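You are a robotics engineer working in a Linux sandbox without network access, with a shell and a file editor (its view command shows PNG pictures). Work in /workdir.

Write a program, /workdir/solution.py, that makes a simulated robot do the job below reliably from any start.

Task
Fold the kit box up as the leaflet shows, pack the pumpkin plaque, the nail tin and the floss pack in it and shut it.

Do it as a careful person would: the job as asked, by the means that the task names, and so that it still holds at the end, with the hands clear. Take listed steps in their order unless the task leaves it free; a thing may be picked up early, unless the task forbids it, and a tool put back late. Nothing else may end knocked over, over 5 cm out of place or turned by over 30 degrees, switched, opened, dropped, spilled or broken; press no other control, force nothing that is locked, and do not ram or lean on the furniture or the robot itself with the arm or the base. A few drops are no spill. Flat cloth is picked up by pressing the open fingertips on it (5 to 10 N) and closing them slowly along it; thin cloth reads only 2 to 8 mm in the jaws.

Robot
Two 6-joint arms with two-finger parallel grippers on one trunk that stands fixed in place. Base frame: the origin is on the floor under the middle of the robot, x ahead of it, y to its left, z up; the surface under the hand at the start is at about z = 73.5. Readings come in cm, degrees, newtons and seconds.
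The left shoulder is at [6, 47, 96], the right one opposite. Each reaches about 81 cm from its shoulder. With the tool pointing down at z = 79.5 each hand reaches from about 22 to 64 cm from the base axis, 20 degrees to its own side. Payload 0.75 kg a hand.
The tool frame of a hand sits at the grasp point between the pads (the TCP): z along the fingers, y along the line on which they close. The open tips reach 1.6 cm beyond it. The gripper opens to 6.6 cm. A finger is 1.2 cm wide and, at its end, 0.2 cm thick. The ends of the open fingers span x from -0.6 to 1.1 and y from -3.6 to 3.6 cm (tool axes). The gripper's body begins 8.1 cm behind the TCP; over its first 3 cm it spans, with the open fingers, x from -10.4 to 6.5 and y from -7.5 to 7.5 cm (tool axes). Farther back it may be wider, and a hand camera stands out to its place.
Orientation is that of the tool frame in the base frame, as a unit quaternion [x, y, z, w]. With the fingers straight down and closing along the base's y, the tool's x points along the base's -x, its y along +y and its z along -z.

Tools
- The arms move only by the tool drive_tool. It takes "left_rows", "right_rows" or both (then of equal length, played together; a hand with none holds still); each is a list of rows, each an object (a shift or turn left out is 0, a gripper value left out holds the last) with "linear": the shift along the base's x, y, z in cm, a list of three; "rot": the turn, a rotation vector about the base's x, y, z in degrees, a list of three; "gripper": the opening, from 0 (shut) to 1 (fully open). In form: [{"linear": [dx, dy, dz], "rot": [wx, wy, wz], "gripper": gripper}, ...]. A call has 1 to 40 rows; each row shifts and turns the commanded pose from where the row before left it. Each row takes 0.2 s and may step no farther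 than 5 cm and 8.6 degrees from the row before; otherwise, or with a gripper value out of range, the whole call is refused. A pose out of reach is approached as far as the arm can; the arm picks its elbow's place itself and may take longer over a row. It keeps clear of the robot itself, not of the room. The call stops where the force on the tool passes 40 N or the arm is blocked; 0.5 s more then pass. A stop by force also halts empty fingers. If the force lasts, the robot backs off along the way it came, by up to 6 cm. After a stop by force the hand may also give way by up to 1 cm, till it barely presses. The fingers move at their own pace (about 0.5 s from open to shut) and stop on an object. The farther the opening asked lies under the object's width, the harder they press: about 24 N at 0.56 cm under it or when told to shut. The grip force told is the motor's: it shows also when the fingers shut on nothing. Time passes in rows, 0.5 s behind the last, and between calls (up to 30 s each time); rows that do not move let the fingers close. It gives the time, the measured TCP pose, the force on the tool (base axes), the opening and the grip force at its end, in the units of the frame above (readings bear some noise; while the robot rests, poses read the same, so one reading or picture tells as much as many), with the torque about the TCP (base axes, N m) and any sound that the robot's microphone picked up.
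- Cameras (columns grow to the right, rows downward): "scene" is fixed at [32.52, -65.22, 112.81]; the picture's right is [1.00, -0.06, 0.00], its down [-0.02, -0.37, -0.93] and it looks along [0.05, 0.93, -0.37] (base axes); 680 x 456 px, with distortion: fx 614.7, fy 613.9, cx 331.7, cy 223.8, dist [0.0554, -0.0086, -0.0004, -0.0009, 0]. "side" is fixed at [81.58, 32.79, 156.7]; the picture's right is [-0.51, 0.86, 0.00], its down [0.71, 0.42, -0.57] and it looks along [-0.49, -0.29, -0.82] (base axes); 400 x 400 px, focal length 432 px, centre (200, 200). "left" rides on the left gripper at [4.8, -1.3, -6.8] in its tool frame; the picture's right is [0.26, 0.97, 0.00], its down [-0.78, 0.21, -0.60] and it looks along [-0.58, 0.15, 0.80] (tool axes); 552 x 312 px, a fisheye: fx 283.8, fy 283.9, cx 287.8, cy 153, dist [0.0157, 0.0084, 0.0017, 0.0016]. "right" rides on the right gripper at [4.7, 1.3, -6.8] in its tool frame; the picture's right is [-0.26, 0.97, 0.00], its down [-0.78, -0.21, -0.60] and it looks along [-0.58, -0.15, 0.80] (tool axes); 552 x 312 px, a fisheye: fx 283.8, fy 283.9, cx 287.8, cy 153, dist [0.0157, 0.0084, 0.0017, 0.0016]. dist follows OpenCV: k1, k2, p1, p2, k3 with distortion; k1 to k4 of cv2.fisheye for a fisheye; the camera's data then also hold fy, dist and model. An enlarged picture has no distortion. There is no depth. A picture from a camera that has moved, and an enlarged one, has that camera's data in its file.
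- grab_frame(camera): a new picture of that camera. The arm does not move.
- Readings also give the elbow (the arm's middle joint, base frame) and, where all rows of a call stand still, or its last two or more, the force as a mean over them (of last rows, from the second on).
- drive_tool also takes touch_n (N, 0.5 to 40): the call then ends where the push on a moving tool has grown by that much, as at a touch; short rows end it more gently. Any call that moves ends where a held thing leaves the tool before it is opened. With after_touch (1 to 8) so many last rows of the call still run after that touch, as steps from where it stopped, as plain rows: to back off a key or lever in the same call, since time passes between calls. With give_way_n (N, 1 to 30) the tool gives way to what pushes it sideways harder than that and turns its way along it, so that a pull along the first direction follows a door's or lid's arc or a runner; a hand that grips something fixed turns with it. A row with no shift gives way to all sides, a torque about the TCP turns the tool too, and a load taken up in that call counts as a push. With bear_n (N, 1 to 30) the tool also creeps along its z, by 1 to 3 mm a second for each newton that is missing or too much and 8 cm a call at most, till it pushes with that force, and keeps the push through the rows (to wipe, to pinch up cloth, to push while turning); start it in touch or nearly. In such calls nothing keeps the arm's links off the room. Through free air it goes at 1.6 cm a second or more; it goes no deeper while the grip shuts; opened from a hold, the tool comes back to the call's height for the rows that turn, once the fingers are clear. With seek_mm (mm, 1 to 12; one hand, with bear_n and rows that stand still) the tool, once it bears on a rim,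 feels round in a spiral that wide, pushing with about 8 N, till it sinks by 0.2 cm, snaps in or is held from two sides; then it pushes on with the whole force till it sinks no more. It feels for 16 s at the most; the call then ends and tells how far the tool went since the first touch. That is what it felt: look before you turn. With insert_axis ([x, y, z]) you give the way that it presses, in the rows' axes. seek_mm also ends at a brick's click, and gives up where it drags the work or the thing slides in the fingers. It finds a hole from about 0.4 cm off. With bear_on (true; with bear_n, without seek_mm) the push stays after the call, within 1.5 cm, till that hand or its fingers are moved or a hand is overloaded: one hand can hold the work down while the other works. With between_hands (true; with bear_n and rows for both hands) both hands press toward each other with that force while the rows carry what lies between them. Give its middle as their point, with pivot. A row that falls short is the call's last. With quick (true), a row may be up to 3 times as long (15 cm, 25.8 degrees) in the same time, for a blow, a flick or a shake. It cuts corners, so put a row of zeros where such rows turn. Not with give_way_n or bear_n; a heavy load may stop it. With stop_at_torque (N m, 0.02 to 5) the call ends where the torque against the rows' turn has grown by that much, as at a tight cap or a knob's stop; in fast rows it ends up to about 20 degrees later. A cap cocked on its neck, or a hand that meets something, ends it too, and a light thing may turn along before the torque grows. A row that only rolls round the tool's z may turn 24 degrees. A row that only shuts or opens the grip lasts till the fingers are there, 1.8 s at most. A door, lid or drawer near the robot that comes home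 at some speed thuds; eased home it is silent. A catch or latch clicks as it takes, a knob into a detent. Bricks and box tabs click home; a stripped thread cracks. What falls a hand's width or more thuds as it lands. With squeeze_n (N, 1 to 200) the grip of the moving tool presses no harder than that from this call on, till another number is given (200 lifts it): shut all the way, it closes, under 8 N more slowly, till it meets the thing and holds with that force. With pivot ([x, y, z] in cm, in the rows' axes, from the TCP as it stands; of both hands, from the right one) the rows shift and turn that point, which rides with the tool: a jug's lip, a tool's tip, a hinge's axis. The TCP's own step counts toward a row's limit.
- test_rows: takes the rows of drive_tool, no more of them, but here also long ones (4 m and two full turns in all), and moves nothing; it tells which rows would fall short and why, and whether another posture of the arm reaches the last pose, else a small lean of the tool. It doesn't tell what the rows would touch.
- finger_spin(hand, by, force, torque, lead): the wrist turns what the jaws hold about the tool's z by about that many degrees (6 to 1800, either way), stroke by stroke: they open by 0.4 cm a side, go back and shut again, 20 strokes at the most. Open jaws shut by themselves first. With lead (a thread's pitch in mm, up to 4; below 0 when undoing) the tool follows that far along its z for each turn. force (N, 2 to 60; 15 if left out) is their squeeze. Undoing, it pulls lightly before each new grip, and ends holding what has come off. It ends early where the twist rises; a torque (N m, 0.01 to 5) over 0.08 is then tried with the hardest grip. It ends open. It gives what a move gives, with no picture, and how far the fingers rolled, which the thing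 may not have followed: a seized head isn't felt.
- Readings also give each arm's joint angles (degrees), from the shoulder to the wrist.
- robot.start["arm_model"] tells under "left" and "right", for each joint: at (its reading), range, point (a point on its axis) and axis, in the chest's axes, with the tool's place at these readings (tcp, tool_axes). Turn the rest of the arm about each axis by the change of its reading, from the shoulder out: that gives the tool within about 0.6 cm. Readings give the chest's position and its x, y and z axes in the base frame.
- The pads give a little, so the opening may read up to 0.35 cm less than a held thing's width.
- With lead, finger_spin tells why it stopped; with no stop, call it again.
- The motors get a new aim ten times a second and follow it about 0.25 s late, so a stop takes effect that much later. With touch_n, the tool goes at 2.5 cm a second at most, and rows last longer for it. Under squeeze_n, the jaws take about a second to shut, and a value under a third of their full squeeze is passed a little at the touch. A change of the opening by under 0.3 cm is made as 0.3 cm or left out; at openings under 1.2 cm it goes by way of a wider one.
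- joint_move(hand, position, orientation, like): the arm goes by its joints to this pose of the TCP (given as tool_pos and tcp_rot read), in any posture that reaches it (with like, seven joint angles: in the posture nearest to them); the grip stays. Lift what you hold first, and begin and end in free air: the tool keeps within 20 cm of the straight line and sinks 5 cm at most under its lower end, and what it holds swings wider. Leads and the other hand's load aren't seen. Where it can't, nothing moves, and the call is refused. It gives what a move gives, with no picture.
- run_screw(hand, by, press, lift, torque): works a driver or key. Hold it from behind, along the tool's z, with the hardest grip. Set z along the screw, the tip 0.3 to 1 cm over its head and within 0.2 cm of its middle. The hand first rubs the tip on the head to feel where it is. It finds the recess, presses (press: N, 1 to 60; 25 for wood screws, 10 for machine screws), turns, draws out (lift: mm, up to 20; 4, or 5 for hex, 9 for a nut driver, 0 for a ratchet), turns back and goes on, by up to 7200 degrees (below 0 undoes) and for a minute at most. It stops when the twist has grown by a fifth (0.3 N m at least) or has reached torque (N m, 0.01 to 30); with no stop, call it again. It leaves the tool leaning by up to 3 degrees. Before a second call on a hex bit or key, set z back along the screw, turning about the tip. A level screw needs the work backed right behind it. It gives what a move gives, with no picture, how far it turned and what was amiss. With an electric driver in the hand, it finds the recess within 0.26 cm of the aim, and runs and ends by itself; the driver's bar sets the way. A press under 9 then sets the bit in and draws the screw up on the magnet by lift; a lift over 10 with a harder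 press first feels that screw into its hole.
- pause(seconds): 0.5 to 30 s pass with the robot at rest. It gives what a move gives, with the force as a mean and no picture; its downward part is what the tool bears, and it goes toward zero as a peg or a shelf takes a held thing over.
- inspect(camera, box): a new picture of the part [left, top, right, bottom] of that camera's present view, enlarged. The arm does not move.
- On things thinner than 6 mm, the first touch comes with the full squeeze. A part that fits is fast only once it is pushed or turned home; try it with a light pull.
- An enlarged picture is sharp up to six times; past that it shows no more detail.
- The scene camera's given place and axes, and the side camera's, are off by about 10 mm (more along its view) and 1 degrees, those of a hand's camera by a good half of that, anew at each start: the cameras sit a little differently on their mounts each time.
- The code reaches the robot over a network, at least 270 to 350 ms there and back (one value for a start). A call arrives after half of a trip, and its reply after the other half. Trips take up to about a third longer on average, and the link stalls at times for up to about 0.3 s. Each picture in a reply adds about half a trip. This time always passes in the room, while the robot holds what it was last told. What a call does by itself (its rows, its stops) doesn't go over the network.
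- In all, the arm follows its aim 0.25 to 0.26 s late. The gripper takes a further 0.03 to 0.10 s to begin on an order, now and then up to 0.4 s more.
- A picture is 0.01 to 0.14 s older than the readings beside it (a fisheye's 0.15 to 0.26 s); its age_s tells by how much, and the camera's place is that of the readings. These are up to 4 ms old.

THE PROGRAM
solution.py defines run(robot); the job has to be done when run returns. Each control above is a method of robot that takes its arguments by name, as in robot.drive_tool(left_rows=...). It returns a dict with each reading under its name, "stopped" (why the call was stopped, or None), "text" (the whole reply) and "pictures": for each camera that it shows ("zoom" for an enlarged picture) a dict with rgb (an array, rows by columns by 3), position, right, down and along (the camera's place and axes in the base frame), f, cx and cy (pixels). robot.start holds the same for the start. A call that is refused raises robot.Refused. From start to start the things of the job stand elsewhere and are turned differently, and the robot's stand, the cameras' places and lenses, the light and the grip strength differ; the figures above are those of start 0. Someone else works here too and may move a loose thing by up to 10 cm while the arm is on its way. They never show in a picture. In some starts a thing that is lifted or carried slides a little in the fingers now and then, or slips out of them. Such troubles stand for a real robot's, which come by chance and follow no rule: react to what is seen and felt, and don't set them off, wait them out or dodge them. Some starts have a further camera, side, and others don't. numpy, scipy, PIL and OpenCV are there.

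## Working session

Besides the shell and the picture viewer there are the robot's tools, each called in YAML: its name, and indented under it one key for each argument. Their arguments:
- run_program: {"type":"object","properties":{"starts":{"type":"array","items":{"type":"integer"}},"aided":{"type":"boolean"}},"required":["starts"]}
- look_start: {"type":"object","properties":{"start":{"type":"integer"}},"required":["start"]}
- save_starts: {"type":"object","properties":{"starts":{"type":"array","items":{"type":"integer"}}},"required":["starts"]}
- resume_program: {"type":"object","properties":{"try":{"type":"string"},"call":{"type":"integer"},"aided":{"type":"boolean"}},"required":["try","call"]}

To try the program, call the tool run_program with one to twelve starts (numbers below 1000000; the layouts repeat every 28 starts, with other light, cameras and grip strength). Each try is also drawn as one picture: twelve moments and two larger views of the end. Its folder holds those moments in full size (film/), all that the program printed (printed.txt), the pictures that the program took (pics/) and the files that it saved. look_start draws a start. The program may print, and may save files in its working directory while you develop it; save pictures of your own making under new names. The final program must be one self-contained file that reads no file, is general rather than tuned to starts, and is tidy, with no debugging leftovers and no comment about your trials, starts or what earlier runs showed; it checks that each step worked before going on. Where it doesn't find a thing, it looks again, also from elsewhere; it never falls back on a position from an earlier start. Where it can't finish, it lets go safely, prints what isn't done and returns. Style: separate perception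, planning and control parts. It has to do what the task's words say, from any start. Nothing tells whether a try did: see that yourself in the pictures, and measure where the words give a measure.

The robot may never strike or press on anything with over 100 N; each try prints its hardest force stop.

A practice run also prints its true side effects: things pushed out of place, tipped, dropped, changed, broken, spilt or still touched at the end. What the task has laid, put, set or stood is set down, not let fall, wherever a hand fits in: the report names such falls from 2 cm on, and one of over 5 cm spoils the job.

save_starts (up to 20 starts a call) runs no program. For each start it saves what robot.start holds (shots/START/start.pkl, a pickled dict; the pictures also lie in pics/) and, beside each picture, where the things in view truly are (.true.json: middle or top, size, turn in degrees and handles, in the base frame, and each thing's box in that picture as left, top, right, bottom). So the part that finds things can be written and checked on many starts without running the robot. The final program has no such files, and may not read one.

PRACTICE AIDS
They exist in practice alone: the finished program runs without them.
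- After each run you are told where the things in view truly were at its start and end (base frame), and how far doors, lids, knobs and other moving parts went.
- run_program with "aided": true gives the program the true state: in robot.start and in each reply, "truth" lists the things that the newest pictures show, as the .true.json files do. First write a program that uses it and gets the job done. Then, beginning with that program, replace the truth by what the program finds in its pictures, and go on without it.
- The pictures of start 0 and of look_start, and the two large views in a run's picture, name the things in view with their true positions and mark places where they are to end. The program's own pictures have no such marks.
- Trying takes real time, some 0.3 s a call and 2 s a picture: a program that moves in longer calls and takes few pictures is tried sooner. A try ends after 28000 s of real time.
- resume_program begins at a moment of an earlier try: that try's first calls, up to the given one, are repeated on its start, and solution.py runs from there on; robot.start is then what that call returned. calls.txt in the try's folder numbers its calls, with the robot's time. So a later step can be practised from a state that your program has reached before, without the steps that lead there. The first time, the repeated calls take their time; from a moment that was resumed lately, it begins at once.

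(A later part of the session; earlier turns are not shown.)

run_program:
  starts: [105,106,107,108,109,110,111,112,113,114,115,116]

```text
start 105: the program ran to its end; ended at 2532 s after 929 calls; force stops 0; side effects: none; picture: runs/101_start105/film.png
truly, at the start (base frame, cm): kit box middle [35.6, 8.0, 73.6], turned -15.0 degrees; pumpkin plaque middle [47.5, -21.7, 74.3], turned -90.0 degrees; kit box inside top [35.6, 8.2, 73.8], turned -15.0 degrees; nail tin middle [25.5, -20.1, 74.3], turned -145.0 degrees; floss pack middle [46.2, -13.5, 74.3], turned 152.0 degrees; string pin middle [38.8, -33.4, 75.9], turned -90.0 degrees; string pin middle [38.8, -28.6, 75.9], turned -90.0 degrees; string pin middle [34.8, -33.4, 75.9], turned -90.0 degrees; string pin middle [34.8, -28.6, 75.9], turned -90.0 degrees; string pin middle [42.8, -33.4, 75.9], turned -90.0 degrees; string pin middle [42.8, -28.6, 75.9], turned -90.0 degrees; string pin middle [30.8, -33.4, 75.9], turned -90.0 degrees; string pin middle [30.8, -28.6, 75.9], turned -90.0 degrees; pin holder middle [34.8, -31.0, 74.5], turned -90.0 degrees; string pin middle [26.8, -33.4, 75.9], turned -90.0 degrees; string pin middle [26.8, -28.6, 75.9], turned -90.0 degrees
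truly, at the end (base frame, cm): kit box middle [36.1, 20.7, 73.6], turned -1.0 degrees; pumpkin plaque middle [35.7, 24.0, 74.6], turned 88.0 degrees; kit box inside top [36.1, 20.8, 73.8], turned -1.0 degrees; nail tin middle [33.4, 18.3, 74.6], turned -91.0 degrees; floss pack middle [38.6, 18.1, 74.6], turned 89.0 degrees; string pin middle [26.8, -33.4, 75.9], turned -90.0 degrees; string pin middle [30.8, -33.4, 75.9], turned -90.0 degrees; string pin middle [34.8, -33.4, 75.9], turned -90.0 degrees; string pin middle [26.8, -28.6, 75.9], turned -90.0 degrees; string pin middle [38.8, -33.4, 75.9], turned -90.0 degrees; string pin middle [30.8, -28.6, 75.9], turned -90.0 degrees; string pin middle [34.8, -28.6, 75.9], turned -90.0 degrees; kit box left back ear middle [31.5, 28.1, 76.3], turned to 89.8 degrees (shut 90.0, open 0.0); string-art panel middle [36.8, -49.0, 74.9], turned -90.0 degrees; pin holder middle [34.8, -31.0, 74.5], turned -90.0 degrees; kit box back wall middle [36.2, 28.4, 76.3], turned to 87.8 degrees (shut 90.0, open 0.0)
truly, parts that move: kit box back wall turns from 90 (shut) to 0 (open) degrees: -0 at the start, -1.7 to 90.5 on the way, 87.8 at the end; kit box left side turns from 90 (shut) to 0 (open) degrees: -0 at the start, -0 to 145 on the way, 89.6 at the end; kit box left back ear turns from 90 (shut) to 0 (open) degrees: 0 at the start, -17.2 to 170.7 on the way, 89.8 at the end; kit box left lid wing turns from 90 (shut) to 0 (open) degrees: 0 at the start, 0 to 172 on the way, 98.1 at the end; kit box lid turns from 90 (shut) to 0 (open) degrees: 0 at the start, -0.7 to 94.1 on the way, 94.1 at the end; kit box right lid wing turns from 90 (shut) to 0 (open) degrees: 0 at the start, 0 to 172 on the way, 95.6 at the end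; kit box right side turns from 90 (shut) to 0 (open) degrees: -0 at the start, -0 to 147 on the way, 89.6 at the end; kit box right front ear turns from 90 (shut) to 0 (open) degrees: -0 at the start, -23 to 170.2 on the way, 89.6 at the end

start 106: the program ran to its end; ended at 2793 s after 961 calls; force stops 0; side effects: none; picture: runs/101_start106/film.png
truly, at the start (base frame, cm): kit box middle [29.0, 18.1, 73.6], turned -24.0 degrees; pumpkin plaque middle [41.7, -10.9, 74.3], turned 148.0 degrees; kit box inside top [29.1, 18.3, 73.8], turned -24.0 degrees; nail tin middle [25.9, -7.3, 74.3], turned -38.0 degrees; floss pack middle [49.8, -1.9, 74.3], turned 126.0 degrees; kit box right back ear middle [42.6, 23.3, 73.6], turned to 0.0 degrees (shut 90.0, open 0.0); kit box right lid wing middle [45.8, 33.0, 73.6], turned to 0.0 degrees (shut 90.0, open 0.0); string pin middle [34.8, -18.6, 75.9], turned -90.0 degrees; string pin middle [38.8, -18.6, 75.9], turned -90.0 degrees; string pin middle [30.8, -18.6, 75.9], turned -90.0 degrees; kit box right front ear middle [34.3, 4.5, 73.6], turned to -0.0 degrees (shut 90.0, open 0.0); kit box back wall middle [33.2, 27.5, 73.6], turned to -0.0 degrees (shut 90.0, open 0.0); kit box lid middle [37.2, 36.5, 73.6], turned to 0.0 degrees (shut 90.0, open 0.0); string pin middle [42.8, -18.6, 75.9], turned -90.0 degrees; string pin middle [26.8, -18.6, 75.9], turned -90.0 degrees; leaflet middle [66.0, 20.1, 86.8], turned -88.0 degrees
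truly, at the end (base frame, cm): kit box middle [33.5, 14.7, 73.6], turned 6.0 degrees; pumpkin plaque middle [33.1, 17.8, 74.6], turned -86.0 degrees; kit box inside top [33.5, 14.9, 73.8], turned 6.0 degrees; nail tin middle [31.2, 11.2, 74.6], turned -83.0 degrees; floss pack middle [36.3, 11.9, 74.6], turned -83.0 degrees; string-art panel middle [36.8, -39.0, 74.9], turned -90.0 degrees; string pin middle [26.8, -23.4, 75.9], turned -90.0 degrees; string pin middle [30.8, -23.4, 75.9], turned -90.0 degrees; stem cutout middle [30.5, -56.4, 74.1], turned -20.0 degrees; string pin middle [34.8, -23.4, 75.9], turned -90.0 degrees; string pin middle [38.8, -23.4, 75.9], turned -90.0 degrees; kit box back wall middle [32.7, 22.4, 76.3], turned to 87.8 degrees (shut 90.0, open 0.0); kit box left back ear middle [28.0, 21.5, 76.3], turned to 89.8 degrees (shut 90.0, open 0.0); leaf cutout middle [40.8, -57.0, 74.1], turned 70.0 degrees; kit box right back ear middle [37.4, 22.5, 76.3], turned to 89.8 degrees (shut 90.0, open 0.0); string pin middle [42.8, -23.4, 75.9], turned -90.0 degrees
truly, parts that move: kit box right back ear turns from 90 (shut) to 0 (open) degrees: 0 at the start, -16.9 to 172 on the way, 89.8 at the end; kit box right lid wing turns from 90 (shut) to 0 (open) degrees: 0 at the start, 0 to 172 on the way, 92.3 at the end; kit box right front ear turns from 90 (shut) to 0 (open) degrees: -0 at the start, -16.7 to 166.7 on the way, 89.6 at the end; kit box back wall turns from 90 (shut) to 0 (open) degrees: -0 at the start, -1.3 to 90.6 on the way, 87.8 at the end; kit box lid turns from 90 (shut) to 0 (open) degrees: 0 at the start, -0.4 to 94.3 on the way, 94.3 at the end; kit box right side turns from 90 (shut) to 0 (open) degrees: -0 at the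 start, -0 to 144.9 on the way, 89.7 at the end; kit box lid flap turns from 90 (shut) to 0 (open) degrees: 0 at the start, 0 to 129.4 on the way, 85.5 at the end; kit box left lid wing turns from 90 (shut) to 0 (open) degrees: 0 at the start, 0 to 170.6 on the way, 95.5 at the end

start 107: the program ran to its end; ended at 2909 s after 1009 calls; force stops 3, the hardest at 43 N; side effects: none; picture: runs/101_start107/film.png
truly, at the start (base frame, cm): kit box middle [33.3, 17.1, 73.6], turned -16.0 degrees; pumpkin plaque middle [51.5, -3.5, 74.3], turned -2.0 degrees; kit box inside top [33.4, 17.3, 73.8], turned -16.0 degrees; nail tin middle [24.5, -6.5, 74.3], turned -69.0 degrees; floss pack middle [42.6, -4.5, 74.3], turned 96.0 degrees; string pin middle [38.8, -13.6, 75.9], turned -90.0 degrees; string pin middle [42.8, -13.6, 75.9], turned -90.0 degrees; string pin middle [34.8, -13.6, 75.9], turned -90.0 degrees; string pin middle [38.8, -18.4, 75.9], turned -90.0 degrees; string pin middle [42.8, -18.4, 75.9], turned -90.0 degrees; string pin middle [34.8, -18.4, 75.9], turned -90.0 degrees; string pin middle [30.8, -13.6, 75.9], turned -90.0 degrees; string pin middle [30.8, -18.4, 75.9], turned -90.0 degrees; pin holder middle [34.8, -16.0, 74.5], turned -90.0 degrees; string pin middle [26.8, -13.6, 75.9], turned -90.0 degrees; string pin middle [26.8, -18.4, 75.9], turned -90.0 degrees
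truly, at the end (base frame, cm): kit box middle [38.9, 17.3, 73.6], turned -7.0 degrees; pumpkin plaque middle [39.2, 20.6, 74.6], turned 81.0 degrees; kit box inside top [39.0, 17.5, 73.8], turned -7.0 degrees; nail tin middle [36.1, 14.4, 74.6], turned -98.0 degrees; floss pack middle [41.4, 14.4, 74.6], turned 83.0 degrees; stem cutout middle [30.5, -51.4, 74.1], turned -20.0 degrees; string-art panel middle [36.8, -34.0, 74.9], turned -90.0 degrees; kit box left back ear middle [35.1, 25.2, 76.3], turned to 89.5 degrees (shut 90.0, open 0.0); leaf cutout middle [40.8, -52.0, 74.1], turned 70.0 degrees; kit box back wall middle [39.9, 25.0, 76.3], turned to 87.7 degrees (shut 90.0, open 0.0); string pin middle [26.8, -18.4, 75.9], turned -90.0 degrees; string pin middle [30.8, -18.4, 75.9], turned -90.0 degrees; kit box left lid wing middle [32.1, 18.6, 76.7], turned to 96.9 degrees (shut 90.0, open 0.0); string pin middle [34.8, -18.4, 75.9], turned -90.0 degrees; kit box left side middle [31.3, 18.2, 76.3], turned to 89.7 degrees (shut 90.0, open 0.0); kit box lid middle [39.0, 18.0, 78.7], turned to 94.1 degrees (shut 90.0, open 0.0)
truly, parts that move: kit box back wall turns from 90 (shut) to 0 (open) degrees: -0 at the start, -1.5 to 90.6 on the way, 87.7 at the end; kit box right side turns from 90 (shut) to 0 (open) degrees: -0 at the start, -0 to 146.1 on the way, 89.7 at the end; kit box right back ear turns from 90 (shut) to 0 (open) degrees: 0 at the start, -20.5 to 172 on the way, 89.5 at the end; kit box left side turns from 90 (shut) to 0 (open) degrees: -0 at the start, -0 to 145.5 on the way, 89.7 at the end; kit box left back ear turns from 90 (shut) to 0 (open) degrees: 0 at the start, -18.5 to 172 on the way, 89.5 at the end; kit box front wall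 turns from 90 (shut) to 0 (open) degrees: -0 at the start, -0.1 to 91.2 on the way, 89.5 at the end; kit box lid turns from 90 (shut) to 0 (open) degrees: 0 at the start, -1 to 94.1 on the way, 94.1 at the end; kit box right front ear turns from 90 (shut) to 0 (open) degrees: -0 at the start, -20.3 to 168.2 on the way, 89.6 at the end

start 108: the program ran to its end; ended at 3216 s after 1066 calls; force stops 1, the hardest at 40 N; side effects: none; picture: runs/101_start108/film.png
truly, at the start (base frame, cm): kit box middle [29.8, 25.3, 73.6], turned -17.0 degrees; pumpkin plaque middle [49.3, 1.9, 74.3], turned 44.0 degrees; kit box inside top [29.8, 25.4, 73.8], turned -17.0 degrees; nail tin middle [27.5, -3.2, 74.3], turned -4.0 degrees; floss pack middle [38.8, -0.3, 74.3], turned 10.0 degrees; string pin middle [34.8, -8.6, 75.9], turned -90.0 degrees; string pin middle [38.8, -8.6, 75.9], turned -90.0 degrees; string pin middle [30.8, -8.6, 75.9], turned -90.0 degrees; string pin middle [42.8, -8.6, 75.9], turned -90.0 degrees; string pin middle [34.8, -13.4, 75.9], turned -90.0 degrees; string pin middle [26.8, -8.6, 75.9], turned -90.0 degrees; string pin middle [38.8, -13.4, 75.9], turned -90.0 degrees; string pin middle [30.8, -13.4, 75.9], turned -90.0 degrees; string pin middle [42.8, -13.4, 75.9], turned -90.0 degrees; pin holder middle [34.8, -11.0, 74.5], turned -90.0 degrees; string pin middle [26.8, -13.4, 75.9], turned -90.0 degrees
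truly, at the end (base frame, cm): kit box middle [30.6, 16.2, 73.6], turned 6.0 degrees; pumpkin plaque middle [30.3, 19.6, 74.6], turned 97.0 degrees; kit box inside top [30.6, 16.4, 73.8], turned 6.0 degrees; nail tin middle [28.3, 13.3, 74.6], turned 96.0 degrees; floss pack middle [33.6, 13.8, 74.6], turned 96.0 degrees; stem cutout middle [30.5, -46.4, 74.1], turned -20.0 degrees; leaf cutout middle [40.8, -47.0, 74.1], turned 70.0 degrees; kit box back wall middle [29.8, 24.0, 76.3], turned to 87.8 degrees (shut 90.0, open 0.0); string-art panel middle [36.8, -29.0, 74.9], turned -90.0 degrees; kit box left back ear middle [25.1, 23.0, 76.3], turned to 90.6 degrees (shut 90.0, open 0.0); kit box right back ear middle [34.6, 24.0, 76.3], turned to 90.6 degrees (shut 90.0, open 0.0); kit box lid middle [30.6, 16.9, 78.7], turned to 94.0 degrees (shut 90.0, open 0.0); kit box left lid wing middle [23.6, 15.9, 76.7], turned to 94.6 degrees (shut 90.0, open 0.0); kit box right lid wing middle [37.7, 17.5, 76.7], turned to 90.2 degrees (shut 90.0, open 0.0); kit box left side middle [23.0, 15.4, 76.3], turned to 89.6 degrees (shut 90.0, open 0.0); kit box right side middle [38.3, 17.1, 76.3], turned to 89.6 degrees (shut 90.0, open 0.0)
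truly, parts that move: kit box right lid wing turns from 90 (shut) to 0 (open) degrees: 0 at the start, 0 to 171.6 on the way, 90.2 at the end; kit box lid turns from 90 (shut) to 0 (open) degrees: 0 at the start, -0.6 to 94 on the way, 94 at the end; kit box right back ear turns from 90 (shut) to 0 (open) degrees: 0 at the start, -18.6 to 172 on the way, 90.6 at the end; kit box back wall turns from 90 (shut) to 0 (open) degrees: -0 at the start, -1.6 to 90.5 on the way, 87.8 at the end; kit box lid flap turns from 90 (shut) to 0 (open) degrees: 0 at the start, 0 to 126.2 on the way, 85.7 at the end; kit box left lid wing turns from 90 (shut) to 0 (open) degrees: 0 at the start, 0 to 170.8 on the way, 94.6 at the end; kit box left back ear turns from 90 (shut) to 0 (open) degrees: 0 at the start, -24.5 to 172 on the way, 90.6 at the end; kit box wall top turns from 90 (shut) to 0 (open) degrees: -0 at the start, -0.2 to 87.6 on the way, 86.5 at the end

start 109: the program ran to its end; ended at 2595 s after 964 calls; force stops 1, the hardest at 40 N; side effects: none; picture: runs/101_start109/film.png
truly, at the start (base frame, cm): kit box middle [31.5, 17.2, 73.6], turned 37.0 degrees; pumpkin plaque middle [53.1, -8.3, 74.3], turned -55.0 degrees; kit box inside top [31.4, 17.3, 73.8], turned 37.0 degrees; nail tin middle [24.7, -4.1, 74.3], turned -6.0 degrees; floss pack middle [38.7, -7.4, 74.3], turned 163.0 degrees; string pin middle [26.8, -18.6, 75.9], turned -90.0 degrees; string pin middle [30.8, -18.6, 75.9], turned -90.0 degrees; string pin middle [34.8, -18.6, 75.9], turned -90.0 degrees; kit box left front ear middle [29.3, 2.8, 73.6], turned to -0.0 degrees (shut 90.0, open 0.0); kit box front wall middle [37.6, 8.9, 73.6], turned to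 -0.0 degrees (shut 90.0, open 0.0); string pin middle [38.8, -18.6, 75.9], turned -90.0 degrees; string pin middle [26.8, -23.4, 75.9], turned -90.0 degrees; kit box right front ear middle [45.9, 15.1, 73.6], turned to -0.0 degrees (shut 90.0, open 0.0); kit box right side middle [39.8, 23.3, 73.6], turned to -0.0 degrees (shut 90.0, open 0.0); string pin middle [30.8, -23.4, 75.9], turned -90.0 degrees; kit box wall top middle [39.4, 6.5, 73.6], turned to -0.0 degrees (shut 90.0, open 0.0)
truly, at the end (base frame, cm): kit box middle [38.8, 9.5, 73.6], turned 3.0 degrees; pumpkin plaque middle [38.5, 13.0, 74.6], turned -86.0 degrees; kit box inside top [38.7, 9.7, 73.8], turned 3.0 degrees; nail tin middle [36.2, 6.5, 74.6], turned -86.0 degrees; floss pack middle [41.8, 7.2, 74.6], turned -88.0 degrees; string-art panel middle [36.8, -39.0, 74.9], turned -90.0 degrees; stem cutout middle [30.5, -56.4, 74.1], turned -20.0 degrees; string pin middle [26.8, -23.4, 75.9], turned -90.0 degrees; string pin middle [30.8, -23.4, 75.9], turned -90.0 degrees; string pin middle [34.8, -23.4, 75.9], turned -90.0 degrees; string pin middle [38.8, -23.4, 75.9], turned -90.0 degrees; string pin middle [26.8, -18.6, 75.9], turned -90.0 degrees; leaf cutout middle [40.8, -57.0, 74.1], turned 70.0 degrees; string pin middle [30.8, -18.6, 75.9], turned -90.0 degrees; string pin middle [34.8, -18.6, 75.9], turned -90.0 degrees; pin holder middle [34.8, -21.0, 74.5], turned -90.0 degrees
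truly, parts that move: kit box left front ear turns from 90 (shut) to 0 (open) degrees: -0 at the start, -15.7 to 165.4 on the way, 89.6 at the end; kit box front wall turns from 90 (shut) to 0 (open) degrees: -0 at the start, -0.5 to 90.6 on the way, 89.5 at the end; kit box right front ear turns from 90 (shut) to 0 (open) degrees: -0 at the start, -14.6 to 161.5 on the way, 89.6 at the end; kit box right side turns from 90 (shut) to 0 (open) degrees: -0 at the start, -0 to 144 on the way, 89.7 at the end; kit box wall top turns from 90 (shut) to 0 (open) degrees: -0 at the start, -0.4 to 90.1 on the way, 88.7 at the end; kit box inner wall turns from 90 (shut) to 0 (open) degrees: -0 at the start, -0.5 to 115.7 on the way, 90.5 at the end; kit box left side turns from 90 (shut) to 0 (open) degrees: -0 at the start, -0 to 144.5 on the way, 89.7 at the end; kit box back wall turns from 90 (shut) to 0 (open) degrees: -0 at the start, -1.7 to 90.5 on the way, 87.8 at the end

start 110: the program ran to its end; ended at 2458 s after 894 calls; force stops 0; side effects: none; picture: runs/101_start110/film.png
truly, at the start (base frame, cm): kit box middle [35.7, 16.7, 73.6], turned -7.0 degrees; pumpkin plaque middle [45.2, -12.2, 74.3], turned 6.0 degrees; kit box inside top [35.7, 16.9, 73.8], turned -7.0 degrees; nail tin middle [20.5, -5.3, 74.3], turned -18.0 degrees; floss pack middle [34.7, -11.0, 74.3], turned 12.0 degrees; kit box back wall middle [37.0, 27.0, 73.6], turned to -0.0 degrees (shut 90.0, open 0.0); kit box right side middle [45.9, 15.5, 73.6], turned to -0.0 degrees (shut 90.0, open 0.0); string pin middle [34.8, -18.6, 75.9], turned -90.0 degrees; string pin middle [30.8, -18.6, 75.9], turned -90.0 degrees; string pin middle [38.8, -18.6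, 75.9], turned -90.0 degrees; kit box right back ear middle [47.2, 25.7, 73.6], turned to 0.0 degrees (shut 90.0, open 0.0); kit box left side middle [25.5, 18.0, 73.6], turned to -0.0 degrees (shut 90.0, open 0.0); string pin middle [26.8, -18.6, 75.9], turned -90.0 degrees; kit box front wall middle [34.4, 6.5, 73.6], turned to -0.0 degrees (shut 90.0, open 0.0); kit box left back ear middle [26.7, 28.2, 73.6], turned to 0.0 degrees (shut 90.0, open 0.0); string pin middle [42.8, -18.6, 75.9], turned -90.0 degrees
truly, at the end (base frame, cm): kit box middle [38.5, 10.8, 73.6], turned 5.0 degrees; pumpkin plaque middle [38.4, 14.4, 74.6], turned -84.0 degrees; kit box inside top [38.5, 11.0, 73.8], turned 5.0 degrees; nail tin middle [36.2, 7.7, 74.6], turned -85.0 degrees; floss pack middle [41.5, 8.8, 74.6], turned -84.0 degrees; string-art panel middle [36.8, -39.0, 74.9], turned -90.0 degrees; stem cutout middle [30.5, -56.4, 74.1], turned -20.0 degrees; string pin middle [26.8, -23.4, 75.9], turned -90.0 degrees; string pin middle [30.8, -23.4, 75.9], turned -90.0 degrees; string pin middle [34.8, -23.4, 75.9], turned -90.0 degrees; string pin middle [38.8, -23.4, 75.9], turned -90.0 degrees; leaf cutout middle [40.8, -57.0, 74.1], turned 70.0 degrees; string pin middle [26.8, -18.6, 75.9], turned -90.0 degrees; string pin middle [30.8, -18.6, 75.9], turned -90.0 degrees; string pin middle [42.8, -23.4, 75.9], turned -90.0 degrees; kit box left back ear middle [33.1, 17.7, 76.3], turned to 89.9 degrees (shut 90.0, open 0.0)
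truly, parts that move: kit box back wall turns from 90 (shut) to 0 (open) degrees: -0 at the start, -1.8 to 90.5 on the way, 87.7 at the end; kit box right side turns from 90 (shut) to 0 (open) degrees: -0 at the start, -0 to 143.5 on the way, 89.5 at the end; kit box right back ear turns from 90 (shut) to 0 (open) degrees: 0 at the start, -13.8 to 172 on the way, 89.9 at the end; kit box left side turns from 90 (shut) to 0 (open) degrees: -0 at the start, -0 to 145.3 on the way, 89.5 at the end; kit box front wall turns from 90 (shut) to 0 (open) degrees: -0 at the start, -0.3 to 90.5 on the way, 89.5 at the end; kit box left back ear turns from 90 (shut) to 0 (open) degrees: 0 at the start, -17.9 to 172 on the way, 89.9 at the end; kit box right front ear turns from 90 (shut) to 0 (open) degrees: -0 at the start, -13.6 to 157.9 on the way, 89.6 at the end; kit box wall top turns from 90 (shut) to 0 (open) degrees: -0 at the start, -0.2 to 90 on the way, 88.5 at the end

start 111: the program ran to its end; ended at 2696 s after 942 calls; force stops 0; side effects: none; picture: runs/101_start111/film.png
truly, at the start (base frame, cm): kit box middle [37.8, 16.0, 73.6], turned 28.0 degrees; pumpkin plaque middle [49.9, -6.4, 74.3], turned -69.0 degrees; kit box inside top [37.7, 16.2, 73.8], turned 28.0 degrees; nail tin middle [29.3, -9.7, 74.3], turned -35.0 degrees; floss pack middle [38.8, -12.7, 74.3], turned 163.0 degrees; string pin middle [38.8, -18.6, 75.9], turned -90.0 degrees; string pin middle [34.8, -18.6, 75.9], turned -90.0 degrees; string pin middle [42.8, -18.6, 75.9], turned -90.0 degrees; string pin middle [38.8, -23.4, 75.9], turned -90.0 degrees; string pin middle [30.8, -18.6, 75.9], turned -90.0 degrees; string pin middle [34.8, -23.4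, 75.9], turned -90.0 degrees; string pin middle [42.8, -23.4, 75.9], turned -90.0 degrees; string pin middle [30.8, -23.4, 75.9], turned -90.0 degrees; pin holder middle [34.8, -21.0, 74.5], turned -90.0 degrees; string pin middle [26.8, -18.6, 75.9], turned -90.0 degrees; string pin middle [26.8, -23.4, 75.9], turned -90.0 degrees
truly, at the end (base frame, cm): kit box middle [44.9, 12.7, 73.6], turned -6.0 degrees; pumpkin plaque middle [45.0, 16.1, 74.6], turned 87.0 degrees; kit box inside top [44.9, 12.8, 73.8], turned -6.0 degrees; nail tin middle [41.9, 10.0, 74.6], turned -95.0 degrees; floss pack middle [47.1, 9.9, 74.6], turned 84.0 degrees; string-art panel middle [36.8, -39.0, 74.9], turned -90.0 degrees; string pin middle [26.8, -23.4, 75.9], turned -90.0 degrees; string pin middle [30.8, -23.4, 75.9], turned -90.0 degrees; stem cutout middle [30.5, -56.4, 74.1], turned -20.0 degrees; string pin middle [34.8, -23.4, 75.9], turned -90.0 degrees; string pin middle [38.8, -23.4, 75.9], turned -90.0 degrees; string pin middle [26.8, -18.6, 75.9], turned -90.0 degrees; leaf cutout middle [40.8, -57.0, 74.1], turned 70.0 degrees; string pin middle [30.8, -18.6, 75.9], turned -90.0 degrees; string pin middle [42.8, -23.4, 75.9], turned -90.0 degrees; string pin middle [34.8, -18.6, 75.9], turned -90.0 degrees
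truly, parts that move: kit box left side turns from 90 (shut) to 0 (open) degrees: -0 at the start, -0 to 145.7 on the way, 89.5 at the end; kit box left back ear turns from 90 (shut) to 0 (open) degrees: 0 at the start, -18.8 to 172 on the way, 90.2 at the end; kit box back wall turns from 90 (shut) to 0 (open) degrees: -0 at the start, -1.4 to 90.6 on the way, 88.8 at the end; kit box left front ear turns from 90 (shut) to 0 (open) degrees: -0 at the start, -18.6 to 167.1 on the way, 89.6 at the end; kit box front wall turns from 90 (shut) to 0 (open) degrees: -0 at the start, -0.1 to 90.6 on the way, 89.5 at the end; kit box wall top turns from 90 (shut) to 0 (open) degrees: -0 at the start, -0.2 to 91.2 on the way, 89.8 at the end; kit box lid turns from 90 (shut) to 0 (open) degrees: 0 at the start, -0.4 to 93.4 on the way, 93.2 at the end; kit box right lid wing turns from 90 (shut) to 0 (open) degrees: 0 at the start, 0 to 171.2 on the way, 94.1 at the end

start 112: the program ran to its end; ended at 2589 s after 916 calls; force stops 0; side effects: none; picture: runs/101_start112/film.png
truly, at the start (base frame, cm): kit box middle [43.6, 11.3, 73.6], turned -8.0 degrees; pumpkin plaque middle [51.8, -13.0, 74.3], turned 15.0 degrees; kit box inside top [43.7, 11.5, 73.8], turned -8.0 degrees; nail tin middle [25.9, -10.8, 74.3], turned -17.0 degrees; floss pack middle [38.0, -11.8, 74.3], turned -117.0 degrees; string pin middle [30.8, -18.6, 75.9], turned -90.0 degrees; string pin middle [34.8, -18.6, 75.9], turned -90.0 degrees; string pin middle [26.8, -18.6, 75.9], turned -90.0 degrees; string pin middle [38.8, -18.6, 75.9], turned -90.0 degrees; string pin middle [30.8, -23.4, 75.9], turned -90.0 degrees; string pin middle [34.8, -23.4, 75.9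], turned -90.0 degrees; string pin middle [26.8, -23.4, 75.9], turned -90.0 degrees; string pin middle [38.8, -23.4, 75.9], turned -90.0 degrees; string pin middle [42.8, -18.6, 75.9], turned -90.0 degrees; pin holder middle [34.8, -21.0, 74.5], turned -90.0 degrees; string pin middle [42.8, -23.4, 75.9], turned -90.0 degrees
truly, at the end (base frame, cm): kit box middle [40.9, 13.9, 73.6], turned -3.0 degrees; pumpkin plaque middle [41.2, 17.7, 74.6], turned -90.0 degrees; kit box inside top [40.9, 14.1, 73.8], turned -3.0 degrees; floss pack middle [43.7, 11.6, 74.6], turned -91.0 degrees; string-art panel middle [36.8, -39.0, 74.9], turned -90.0 degrees; stem cutout middle [30.5, -56.4, 74.1], turned -20.0 degrees; string pin middle [26.8, -23.4, 75.9], turned -90.0 degrees; string pin middle [30.8, -23.4, 75.9], turned -90.0 degrees; string pin middle [34.8, -23.4, 75.9], turned -90.0 degrees; kit box left back ear middle [36.6, 21.5, 76.3], turned to 89.5 degrees (shut 90.0, open 0.0); string pin middle [38.8, -23.4, 75.9], turned -90.0 degrees; leaf cutout middle [40.8, -57.0, 74.1], turned 70.0 degrees; string pin middle [26.8, -18.6, 75.9], turned -90.0 degrees; kit box back wall middle [41.3, 21.7, 76.3], turned to 87.8 degrees (shut 90.0, open 0.0); string pin middle [30.8, -18.6, 75.9], turned -90.0 degrees; string pin middle [34.8, -18.6, 75.9], turned -90.0 degrees
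truly, parts that move: kit box left side turns from 90 (shut) to 0 (open) degrees: -0 at the start, -0 to 146.5 on the way, 89.6 at the end; kit box left back ear turns from 90 (shut) to 0 (open) degrees: 0 at the start, -21.5 to 170.6 on the way, 89.5 at the end; kit box left front ear turns from 90 (shut) to 0 (open) degrees: -0 at the start, -21.3 to 165.7 on the way, 89.6 at the end; kit box back wall turns from 90 (shut) to 0 (open) degrees: -0 at the start, -1.6 to 90.6 on the way, 87.8 at the end; kit box front wall turns from 90 (shut) to 0 (open) degrees: -0 at the start, -0.1 to 90.6 on the way, 89.5 at the end; kit box left lid wing turns from 90 (shut) to 0 (open) degrees: 0 at the start, 0 to 172 on the way, 95.7 at the end; kit box wall top turns from 90 (shut) to 0 (open) degrees: -0 at the start, -0.1 to 92.4 on the way, 91.9 at the end; kit box lid turns from 90 (shut) to 0 (open) degrees: 0 at the start, -0.5 to 94.1 on the way, 94.1 at the end

start 113: the program ran to its end; ended at 2453 s after 865 calls; force stops 0; side effects: none; picture: runs/101_start113/film.png
truly, at the start (base frame, cm): kit box middle [30.8, 17.7, 73.6], turned 11.0 degrees; pumpkin plaque middle [50.3, 3.4, 74.3], turned -3.0 degrees; kit box inside top [30.7, 17.9, 73.8], turned 11.0 degrees; nail tin middle [23.9, -12.2, 74.3], turned -166.0 degrees; floss pack middle [35.8, -10.9, 74.3], turned 28.0 degrees; string pin middle [34.8, -18.6, 75.9], turned -90.0 degrees; string pin middle [38.8, -18.6, 75.9], turned -90.0 degrees; string pin middle [30.8, -18.6, 75.9], turned -90.0 degrees; kit box inner wall middle [33.9, 1.8, 73.6], turned to -0.0 degrees (shut 90.0, open 0.0); string pin middle [42.8, -18.6, 75.9], turned -90.0 degrees; string pin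 middle [26.8, -18.6, 75.9], turned -90.0 degrees; kit box wall top middle [33.3, 4.7, 73.6], turned to -0.0 degrees (shut 90.0, open 0.0); string pin middle [34.8, -23.4, 75.9], turned -90.0 degrees; pin holder middle [34.8, -21.0, 74.5], turned -90.0 degrees; string pin middle [38.8, -23.4, 75.9], turned -90.0 degrees; string pin middle [30.8, -23.4, 75.9], turned -90.0 degrees
truly, at the end (base frame, cm): kit box middle [35.8, 17.6, 73.6], turned 2.0 degrees; pumpkin plaque middle [35.4, 21.1, 74.6], turned 95.0 degrees; kit box inside top [35.8, 17.8, 73.8], turned 2.0 degrees; nail tin middle [33.4, 15.0, 74.6], turned -87.0 degrees; floss pack middle [38.5, 15.2, 74.6], turned 92.0 degrees; string-art panel middle [36.8, -39.0, 74.9], turned -90.0 degrees; kit box left back ear middle [30.8, 24.7, 76.3], turned to 89.6 degrees (shut 90.0, open 0.0); string pin middle [26.8, -23.4, 75.9], turned -90.0 degrees; stem cutout middle [30.5, -56.4, 74.1], turned -20.0 degrees; string pin middle [30.8, -23.4, 75.9], turned -90.0 degrees; kit box back wall middle [35.5, 25.3, 76.3], turned to 87.8 degrees (shut 90.0, open 0.0); string pin middle [34.8, -23.4, 75.9], turned -90.0 degrees; kit box right back ear middle [40.2, 25.1, 76.3], turned to 89.6 degrees (shut 90.0, open 0.0); string pin middle [38.8, -23.4, 75.9], turned -90.0 degrees; kit box lid middle [35.8, 18.3, 78.7], turned to 94.2 degrees (shut 90.0, open 0.0); string pin middle [26.8, -18.6, 75.9], turned -90.0 degrees
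truly, parts that move: kit box inner wall turns from 90 (shut) to 0 (open) degrees: -0 at the start, -0.4 to 116.9 on the way, 87.3 at the end; kit box wall top turns from 90 (shut) to 0 (open) degrees: -0 at the start, -0.3 to 93 on the way, 91.9 at the end; kit box right side turns from 90 (shut) to 0 (open) degrees: -0 at the start, -0 to 145.2 on the way, 89.7 at the end; kit box right back ear turns from 90 (shut) to 0 (open) degrees: 0 at the start, -17.2 to 172 on the way, 89.6 at the end; kit box back wall turns from 90 (shut) to 0 (open) degrees: -0 at the start, -1.7 to 90.6 on the way, 87.8 at the end; kit box right front ear turns from 90 (shut) to 0 (open) degrees: -0 at the start, -17 to 159.7 on the way, 89.6 at the end; kit box front wall turns from 90 (shut) to 0 (open) degrees: -0 at the start, -1.3 to 90.6 on the way, 89.5 at the end; kit box right lid wing turns from 90 (shut) to 0 (open) degrees: 0 at the start, 0 to 172 on the way, 95.3 at the end

start 114: the program ran to its end; ended at 2945 s after 1004 calls; force stops 0; side effects: none; picture: runs/101_start114/film.png
truly, at the start (base frame, cm): kit box middle [27.4, 20.8, 73.6], turned -24.0 degrees; pumpkin plaque middle [52.1, -2.0, 74.3], turned 14.0 degrees; kit box inside top [27.5, 20.9, 73.8], turned -24.0 degrees; nail tin middle [28.7, -1.3, 74.3], turned 21.0 degrees; floss pack middle [42.6, 1.7, 74.3], turned -144.0 degrees; string pin middle [30.8, -13.6, 75.9], turned -90.0 degrees; string pin middle [26.8, -13.6, 75.9], turned -90.0 degrees; string pin middle [34.8, -13.6, 75.9], turned -90.0 degrees; kit box right front ear middle [32.7, 7.2, 73.6], turned to -0.0 degrees (shut 90.0, open 0.0); kit box inner wall middle [20.8, 5.9, 73.6], turned to -0.0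 degrees (shut 90.0, open 0.0); string pin middle [38.8, -13.6, 75.9], turned -90.0 degrees; kit box wall top middle [22.0, 8.6, 73.6], turned to -0.0 degrees (shut 90.0, open 0.0); string pin middle [30.8, -18.4, 75.9], turned -90.0 degrees; string pin middle [26.8, -18.4, 75.9], turned -90.0 degrees; kit box front wall middle [23.2, 11.3, 73.6], turned to -0.0 degrees (shut 90.0, open 0.0); pin holder middle [34.8, -16.0, 74.5], turned -90.0 degrees
truly, at the end (base frame, cm): kit box middle [41.9, 6.4, 73.6], turned 9.0 degrees; pumpkin plaque middle [41.1, 9.6, 74.6], turned 99.0 degrees; kit box inside top [41.9, 6.6, 73.8], turned 9.0 degrees; floss pack middle [44.8, 4.3, 74.6], turned 98.0 degrees; stem cutout middle [30.5, -51.4, 74.1], turned -20.0 degrees; string-art panel middle [36.8, -34.0, 74.9], turned -90.0 degrees; leaf cutout middle [40.8, -52.0, 74.1], turned 70.0 degrees; string pin middle [26.8, -18.4, 75.9], turned -90.0 degrees; string pin middle [30.8, -18.4, 75.9], turned -90.0 degrees; string pin middle [34.8, -18.4, 75.9], turned -90.0 degrees; string pin middle [38.8, -18.4, 75.9], turned -90.0 degrees; string pin middle [26.8, -13.6, 75.9], turned -90.0 degrees; string pin middle [42.8, -18.4, 75.9], turned -90.0 degrees; string pin middle [30.8, -13.6, 75.9], turned -90.0 degrees; pin holder middle [34.8, -16.0, 74.5], turned -90.0 degrees; string pin middle [34.8, -13.6, 75.9], turned -90.0 degrees
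truly, parts that move: kit box right front ear turns from 90 (shut) to 0 (open) degrees: -0 at the start, -12.2 to 160.6 on the way, 89.6 at the end; kit box inner wall turns from 90 (shut) to 0 (open) degrees: -0 at the start, -0.4 to 117.3 on the way, 86.8 at the end; kit box wall top turns from 90 (shut) to 0 (open) degrees: -0 at the start, -0.1 to 93.9 on the way, 92.5 at the end; kit box front wall turns from 90 (shut) to 0 (open) degrees: -0 at the start, -0.1 to 90.9 on the way, 89.5 at the end; kit box back wall turns from 90 (shut) to 0 (open) degrees: -0 at the start, -1.6 to 90.6 on the way, 87.7 at the end; kit box lid turns from 90 (shut) to 0 (open) degrees: 0 at the start, -0.9 to 93.5 on the way, 93.5 at the end; kit box right lid wing turns from 90 (shut) to 0 (open) degrees: 0 at the start, 0 to 171.2 on the way, 95.8 at the end; kit box right back ear turns from 90 (shut) to 0 (open) degrees: 0 at the start, -12.4 to 172 on the way, 89.5 at the end

start 115: the program ran to its end; ended at 2409 s after 867 calls; force stops 0; side effects: none; picture: runs/101_start115/film.png
truly, at the start (base frame, cm): kit box middle [31.3, 12.6, 73.6], turned 9.0 degrees; pumpkin plaque middle [43.8, -8.7, 74.3], turned -58.0 degrees; kit box inside top [31.3, 12.8, 73.8], turned 9.0 degrees; nail tin middle [30.7, -12.1, 74.3], turned -27.0 degrees; floss pack middle [55.9, -3.7, 74.3], turned -104.0 degrees; kit box right side middle [41.5, 14.2, 73.6], turned to -0.0 degrees (shut 90.0, open 0.0); kit box right back ear middle [39.9, 24.4, 73.6], turned to 0.0 degrees (shut 90.0, open 0.0); kit box back wall middle [29.7, 22.8, 73.6], turned to -0.0 degrees (shut 90.0, open 0.0); kit box right front ear middle [43.1, 4.1, 73.6], turned to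 -0.0 degrees (shut 90.0, open 0.0); kit box front wall middle [32.9, 2.4, 73.6], turned to -0.0 degrees (shut 90.0, open 0.0); leaflet middle [61.4, 26.0, 86.8], turned -89.0 degrees; kit box wall top middle [33.4, -0.5, 73.6], turned to -0.0 degrees (shut 90.0, open 0.0); string pin middle [30.8, -18.6, 75.9], turned -90.0 degrees; string pin middle [26.8, -18.6, 75.9], turned -90.0 degrees; string pin middle [34.8, -18.6, 75.9], turned -90.0 degrees; kit box left side middle [21.1, 11.0, 73.6], turned to -0.0 degrees (shut 90.0, open 0.0)
truly, at the end (base frame, cm): kit box middle [39.0, 14.8, 73.6], turned 3.0 degrees; pumpkin plaque middle [38.9, 18.5, 74.6], turned 94.0 degrees; kit box inside top [39.0, 14.9, 73.8], turned 3.0 degrees; nail tin middle [36.5, 12.4, 74.6], turned 93.0 degrees; floss pack middle [41.9, 12.2, 74.6], turned -87.0 degrees; string-art panel middle [36.8, -39.0, 74.9], turned -90.0 degrees; string pin middle [26.8, -23.4, 75.9], turned -90.0 degrees; string pin middle [30.8, -23.4, 75.9], turned -90.0 degrees; stem cutout middle [30.5, -56.4, 74.1], turned -20.0 degrees; string pin middle [34.8, -23.4, 75.9], turned -90.0 degrees; string pin middle [38.8, -23.4, 75.9], turned -90.0 degrees; leaf cutout middle [40.8, -57.0, 74.1], turned 70.0 degrees; kit box back wall middle [38.6, 22.5, 76.3], turned to 87.8 degrees (shut 90.0, open 0.0); string pin middle [26.8, -18.6, 75.9], turned -90.0 degrees; string pin middle [30.8, -18.6, 75.9], turned -90.0 degrees; string pin middle [42.8, -23.4, 75.9], turned -90.0 degrees
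truly, parts that move: kit box right side turns from 90 (shut) to 0 (open) degrees: -0 at the start, -0 to 143.2 on the way, 89.7 at the end; kit box right back ear turns from 90 (shut) to 0 (open) degrees: 0 at the start, -13.7 to 172 on the way, 90.5 at the end; kit box back wall turns from 90 (shut) to 0 (open) degrees: -0 at the start, -1.6 to 90.6 on the way, 87.8 at the end; kit box right front ear turns from 90 (shut) to 0 (open) degrees: -0 at the start, -13.5 to 161.7 on the way, 89.6 at the end; kit box front wall turns from 90 (shut) to 0 (open) degrees: -0 at the start, -0.1 to 91.1 on the way, 89.5 at the end; kit box wall top turns from 90 (shut) to 0 (open) degrees: -0 at the start, -0 to 90.7 on the way, 89.3 at the end; kit box left side turns from 90 (shut) to 0 (open) degrees: -0 at the start, -0 to 143.3 on the way, 89.7 at the end; kit box inner wall turns from 90 (shut) to 0 (open) degrees: -0 at the start, -0.5 to 116.4 on the way, 90 at the end

start 116: the program ran to its end; ended at 2543 s after 909 calls; force stops 0; side effects: none; picture: runs/101_start116/film.png
truly, at the start (base frame, cm): kit box middle [28.3, 3.7, 73.6], turned 16.0 degrees; pumpkin plaque middle [55.2, -21.3, 74.3], turned 132.0 degrees; kit box inside top [28.2, 3.9, 73.8], turned 16.0 degrees; nail tin middle [33.0, -22.8, 74.3], turned 9.0 degrees; floss pack middle [42.0, -19.2, 74.3], turned -109.0 degrees; string pin middle [38.8, -28.6, 75.9], turned -90.0 degrees; string pin middle [38.8, -33.4, 75.9], turned -90.0 degrees; string pin middle [42.8, -28.6, 75.9], turned -90.0 degrees; string pin middle [42.8, -33.4, 75.9], turned -90.0 degrees; string pin middle [34.8, -28.6, 75.9], turned -90.0 degrees; string pin middle [34.8, -33.4,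 75.9], turned -90.0 degrees; string pin middle [30.8, -28.6, 75.9], turned -90.0 degrees; string pin middle [30.8, -33.4, 75.9], turned -90.0 degrees; pin holder middle [34.8, -31.0, 74.5], turned -90.0 degrees; kit box right side middle [38.2, 6.5, 73.6], turned to -0.0 degrees (shut 90.0, open 0.0); string pin middle [26.8, -28.6, 75.9], turned -90.0 degrees
truly, at the end (base frame, cm): kit box middle [43.1, 10.4, 73.6], turned 4.0 degrees; pumpkin plaque middle [42.8, 14.0, 74.6], turned 93.0 degrees; kit box inside top [43.1, 10.6, 73.8], turned 4.0 degrees; nail tin middle [40.5, 7.9, 74.6], turned 92.0 degrees; floss pack middle [45.7, 8.2, 74.6], turned -86.0 degrees; string pin middle [26.8, -33.4, 75.9], turned -90.0 degrees; string pin middle [30.8, -33.4, 75.9], turned -90.0 degrees; string pin middle [34.8, -33.4, 75.9], turned -90.0 degrees; string pin middle [26.8, -28.6, 75.9], turned -90.0 degrees; string pin middle [30.8, -28.6, 75.9], turned -90.0 degrees; string pin middle [38.8, -33.4, 75.9], turned -90.0 degrees; string pin middle [34.8, -28.6, 75.9], turned -90.0 degrees; string-art panel middle [36.8, -49.0, 74.9], turned -90.0 degrees; pin holder middle [34.8, -31.0, 74.5], turned -90.0 degrees; string pin middle [42.8, -33.4, 75.9], turned -90.0 degrees; string pin middle [38.8, -28.6, 75.9], turned -90.0 degrees
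truly, parts that move: kit box right side turns from 90 (shut) to 0 (open) degrees: -0 at the start, -0 to 143.9 on the way, 89.7 at the end; kit box right back ear turns from 90 (shut) to 0 (open) degrees: 0 at the start, -14.6 to 172 on the way, 89.6 at the end; kit box back wall turns from 90 (shut) to 0 (open) degrees: -0 at the start, -1.5 to 90.6 on the way, 87.7 at the end; kit box right front ear turns from 90 (shut) to 0 (open) degrees: -0 at the start, -14.4 to 163.3 on the way, 89.6 at the end; kit box front wall turns from 90 (shut) to 0 (open) degrees: -0 at the start, -1.3 to 91.1 on the way, 89.5 at the end; kit box wall top turns from 90 (shut) to 0 (open) degrees: -0 at the start, -0.2 to 93.5 on the way, 92.2 at the end; kit box left side turns from 90 (shut) to 0 (open) degrees: -0 at the start, -0 to 144.7 on the way, 89.7 at the end; kit box right lid wing turns from 90 (shut) to 0 (open) degrees: 0 at the start, 0 to 172 on the way, 93.2 at the end
```

```bash
cd /workdir; cp -r src old/src_101; wc -c runs/101_*/printed.txt; ls runs/101_start112/film; cat > tools/ends.py <<'EOF'
# for each try of a run: a picture shortly before the lid is lifted, and the last picture
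import glob,sys,cv2,numpy as np
ims=[]
for run in sorted(glob.glob(f'runs/{sys.argv[1]}_*')):
    ps=sorted([p for p in glob.glob(run+'/pics/*.png') if '/000_' not in p],key=lambda p:int(p.split('/')[-1].split('_')[0]))
    def score(p):
        im=cv2.imread(p).astype(int); b,g,r=np.moveaxis(im,-1,0)
        blue=(b>r+35)&(b>g+5); org=(r>g+70)&(r>b+110)
        if blue.sum()<200 or org.sum()<100: return 0
        k=np.ones((121,121),np.uint8)
        return min((blue&(cv2.dilate(org.astype(np.uint8),k)>0)).sum(),3*(org&(cv2.dilate(blue.astype(np.uint8),k)>0)).sum())
    for p in (max(ps[-38:-8],key=score),ps[-1]):
        im=cv2.resize(cv2.imread(p),None,fx=.6,fy=.6,interpolation=cv2.INTER_AREA); cv2.putText(im,run.split('start')[1]+' '+p.split('/')[-1][:-4],(3,180),0,.5,(0,255,255)); ims.append(im)
while len(ims)%6: ims.append(0*ims[0])
cv2.imwrite('pics/m.png',np.vstack([np.hstack(ims[i:i+6]) for i in range(0,len(ims),6)]))
EOF
python3 tools/ends.py 101
```

```text
0 runs/101_start105/printed.txt
0 runs/101_start106/printed.txt
0 runs/101_start107/printed.txt
0 runs/101_start108/printed.txt
0 runs/101_start109/printed.txt
0 runs/101_start110/printed.txt
0 runs/101_start111/printed.txt
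0 runs/101_start112/printed.txt
0 runs/101_start113/printed.txt
0 runs/101_start114/printed.txt
0 runs/101_start115/printed.txt
0 runs/101_start116/printed.txt
0 total
00_0s.png
01_59s.png
02_152s.png
03_246s.png
04_390s.png
05_608s.png
06_935s.png
07_1162s.png
08_1440s.png
09_1773s.png
10_2185s.png
11_2589s.png
```

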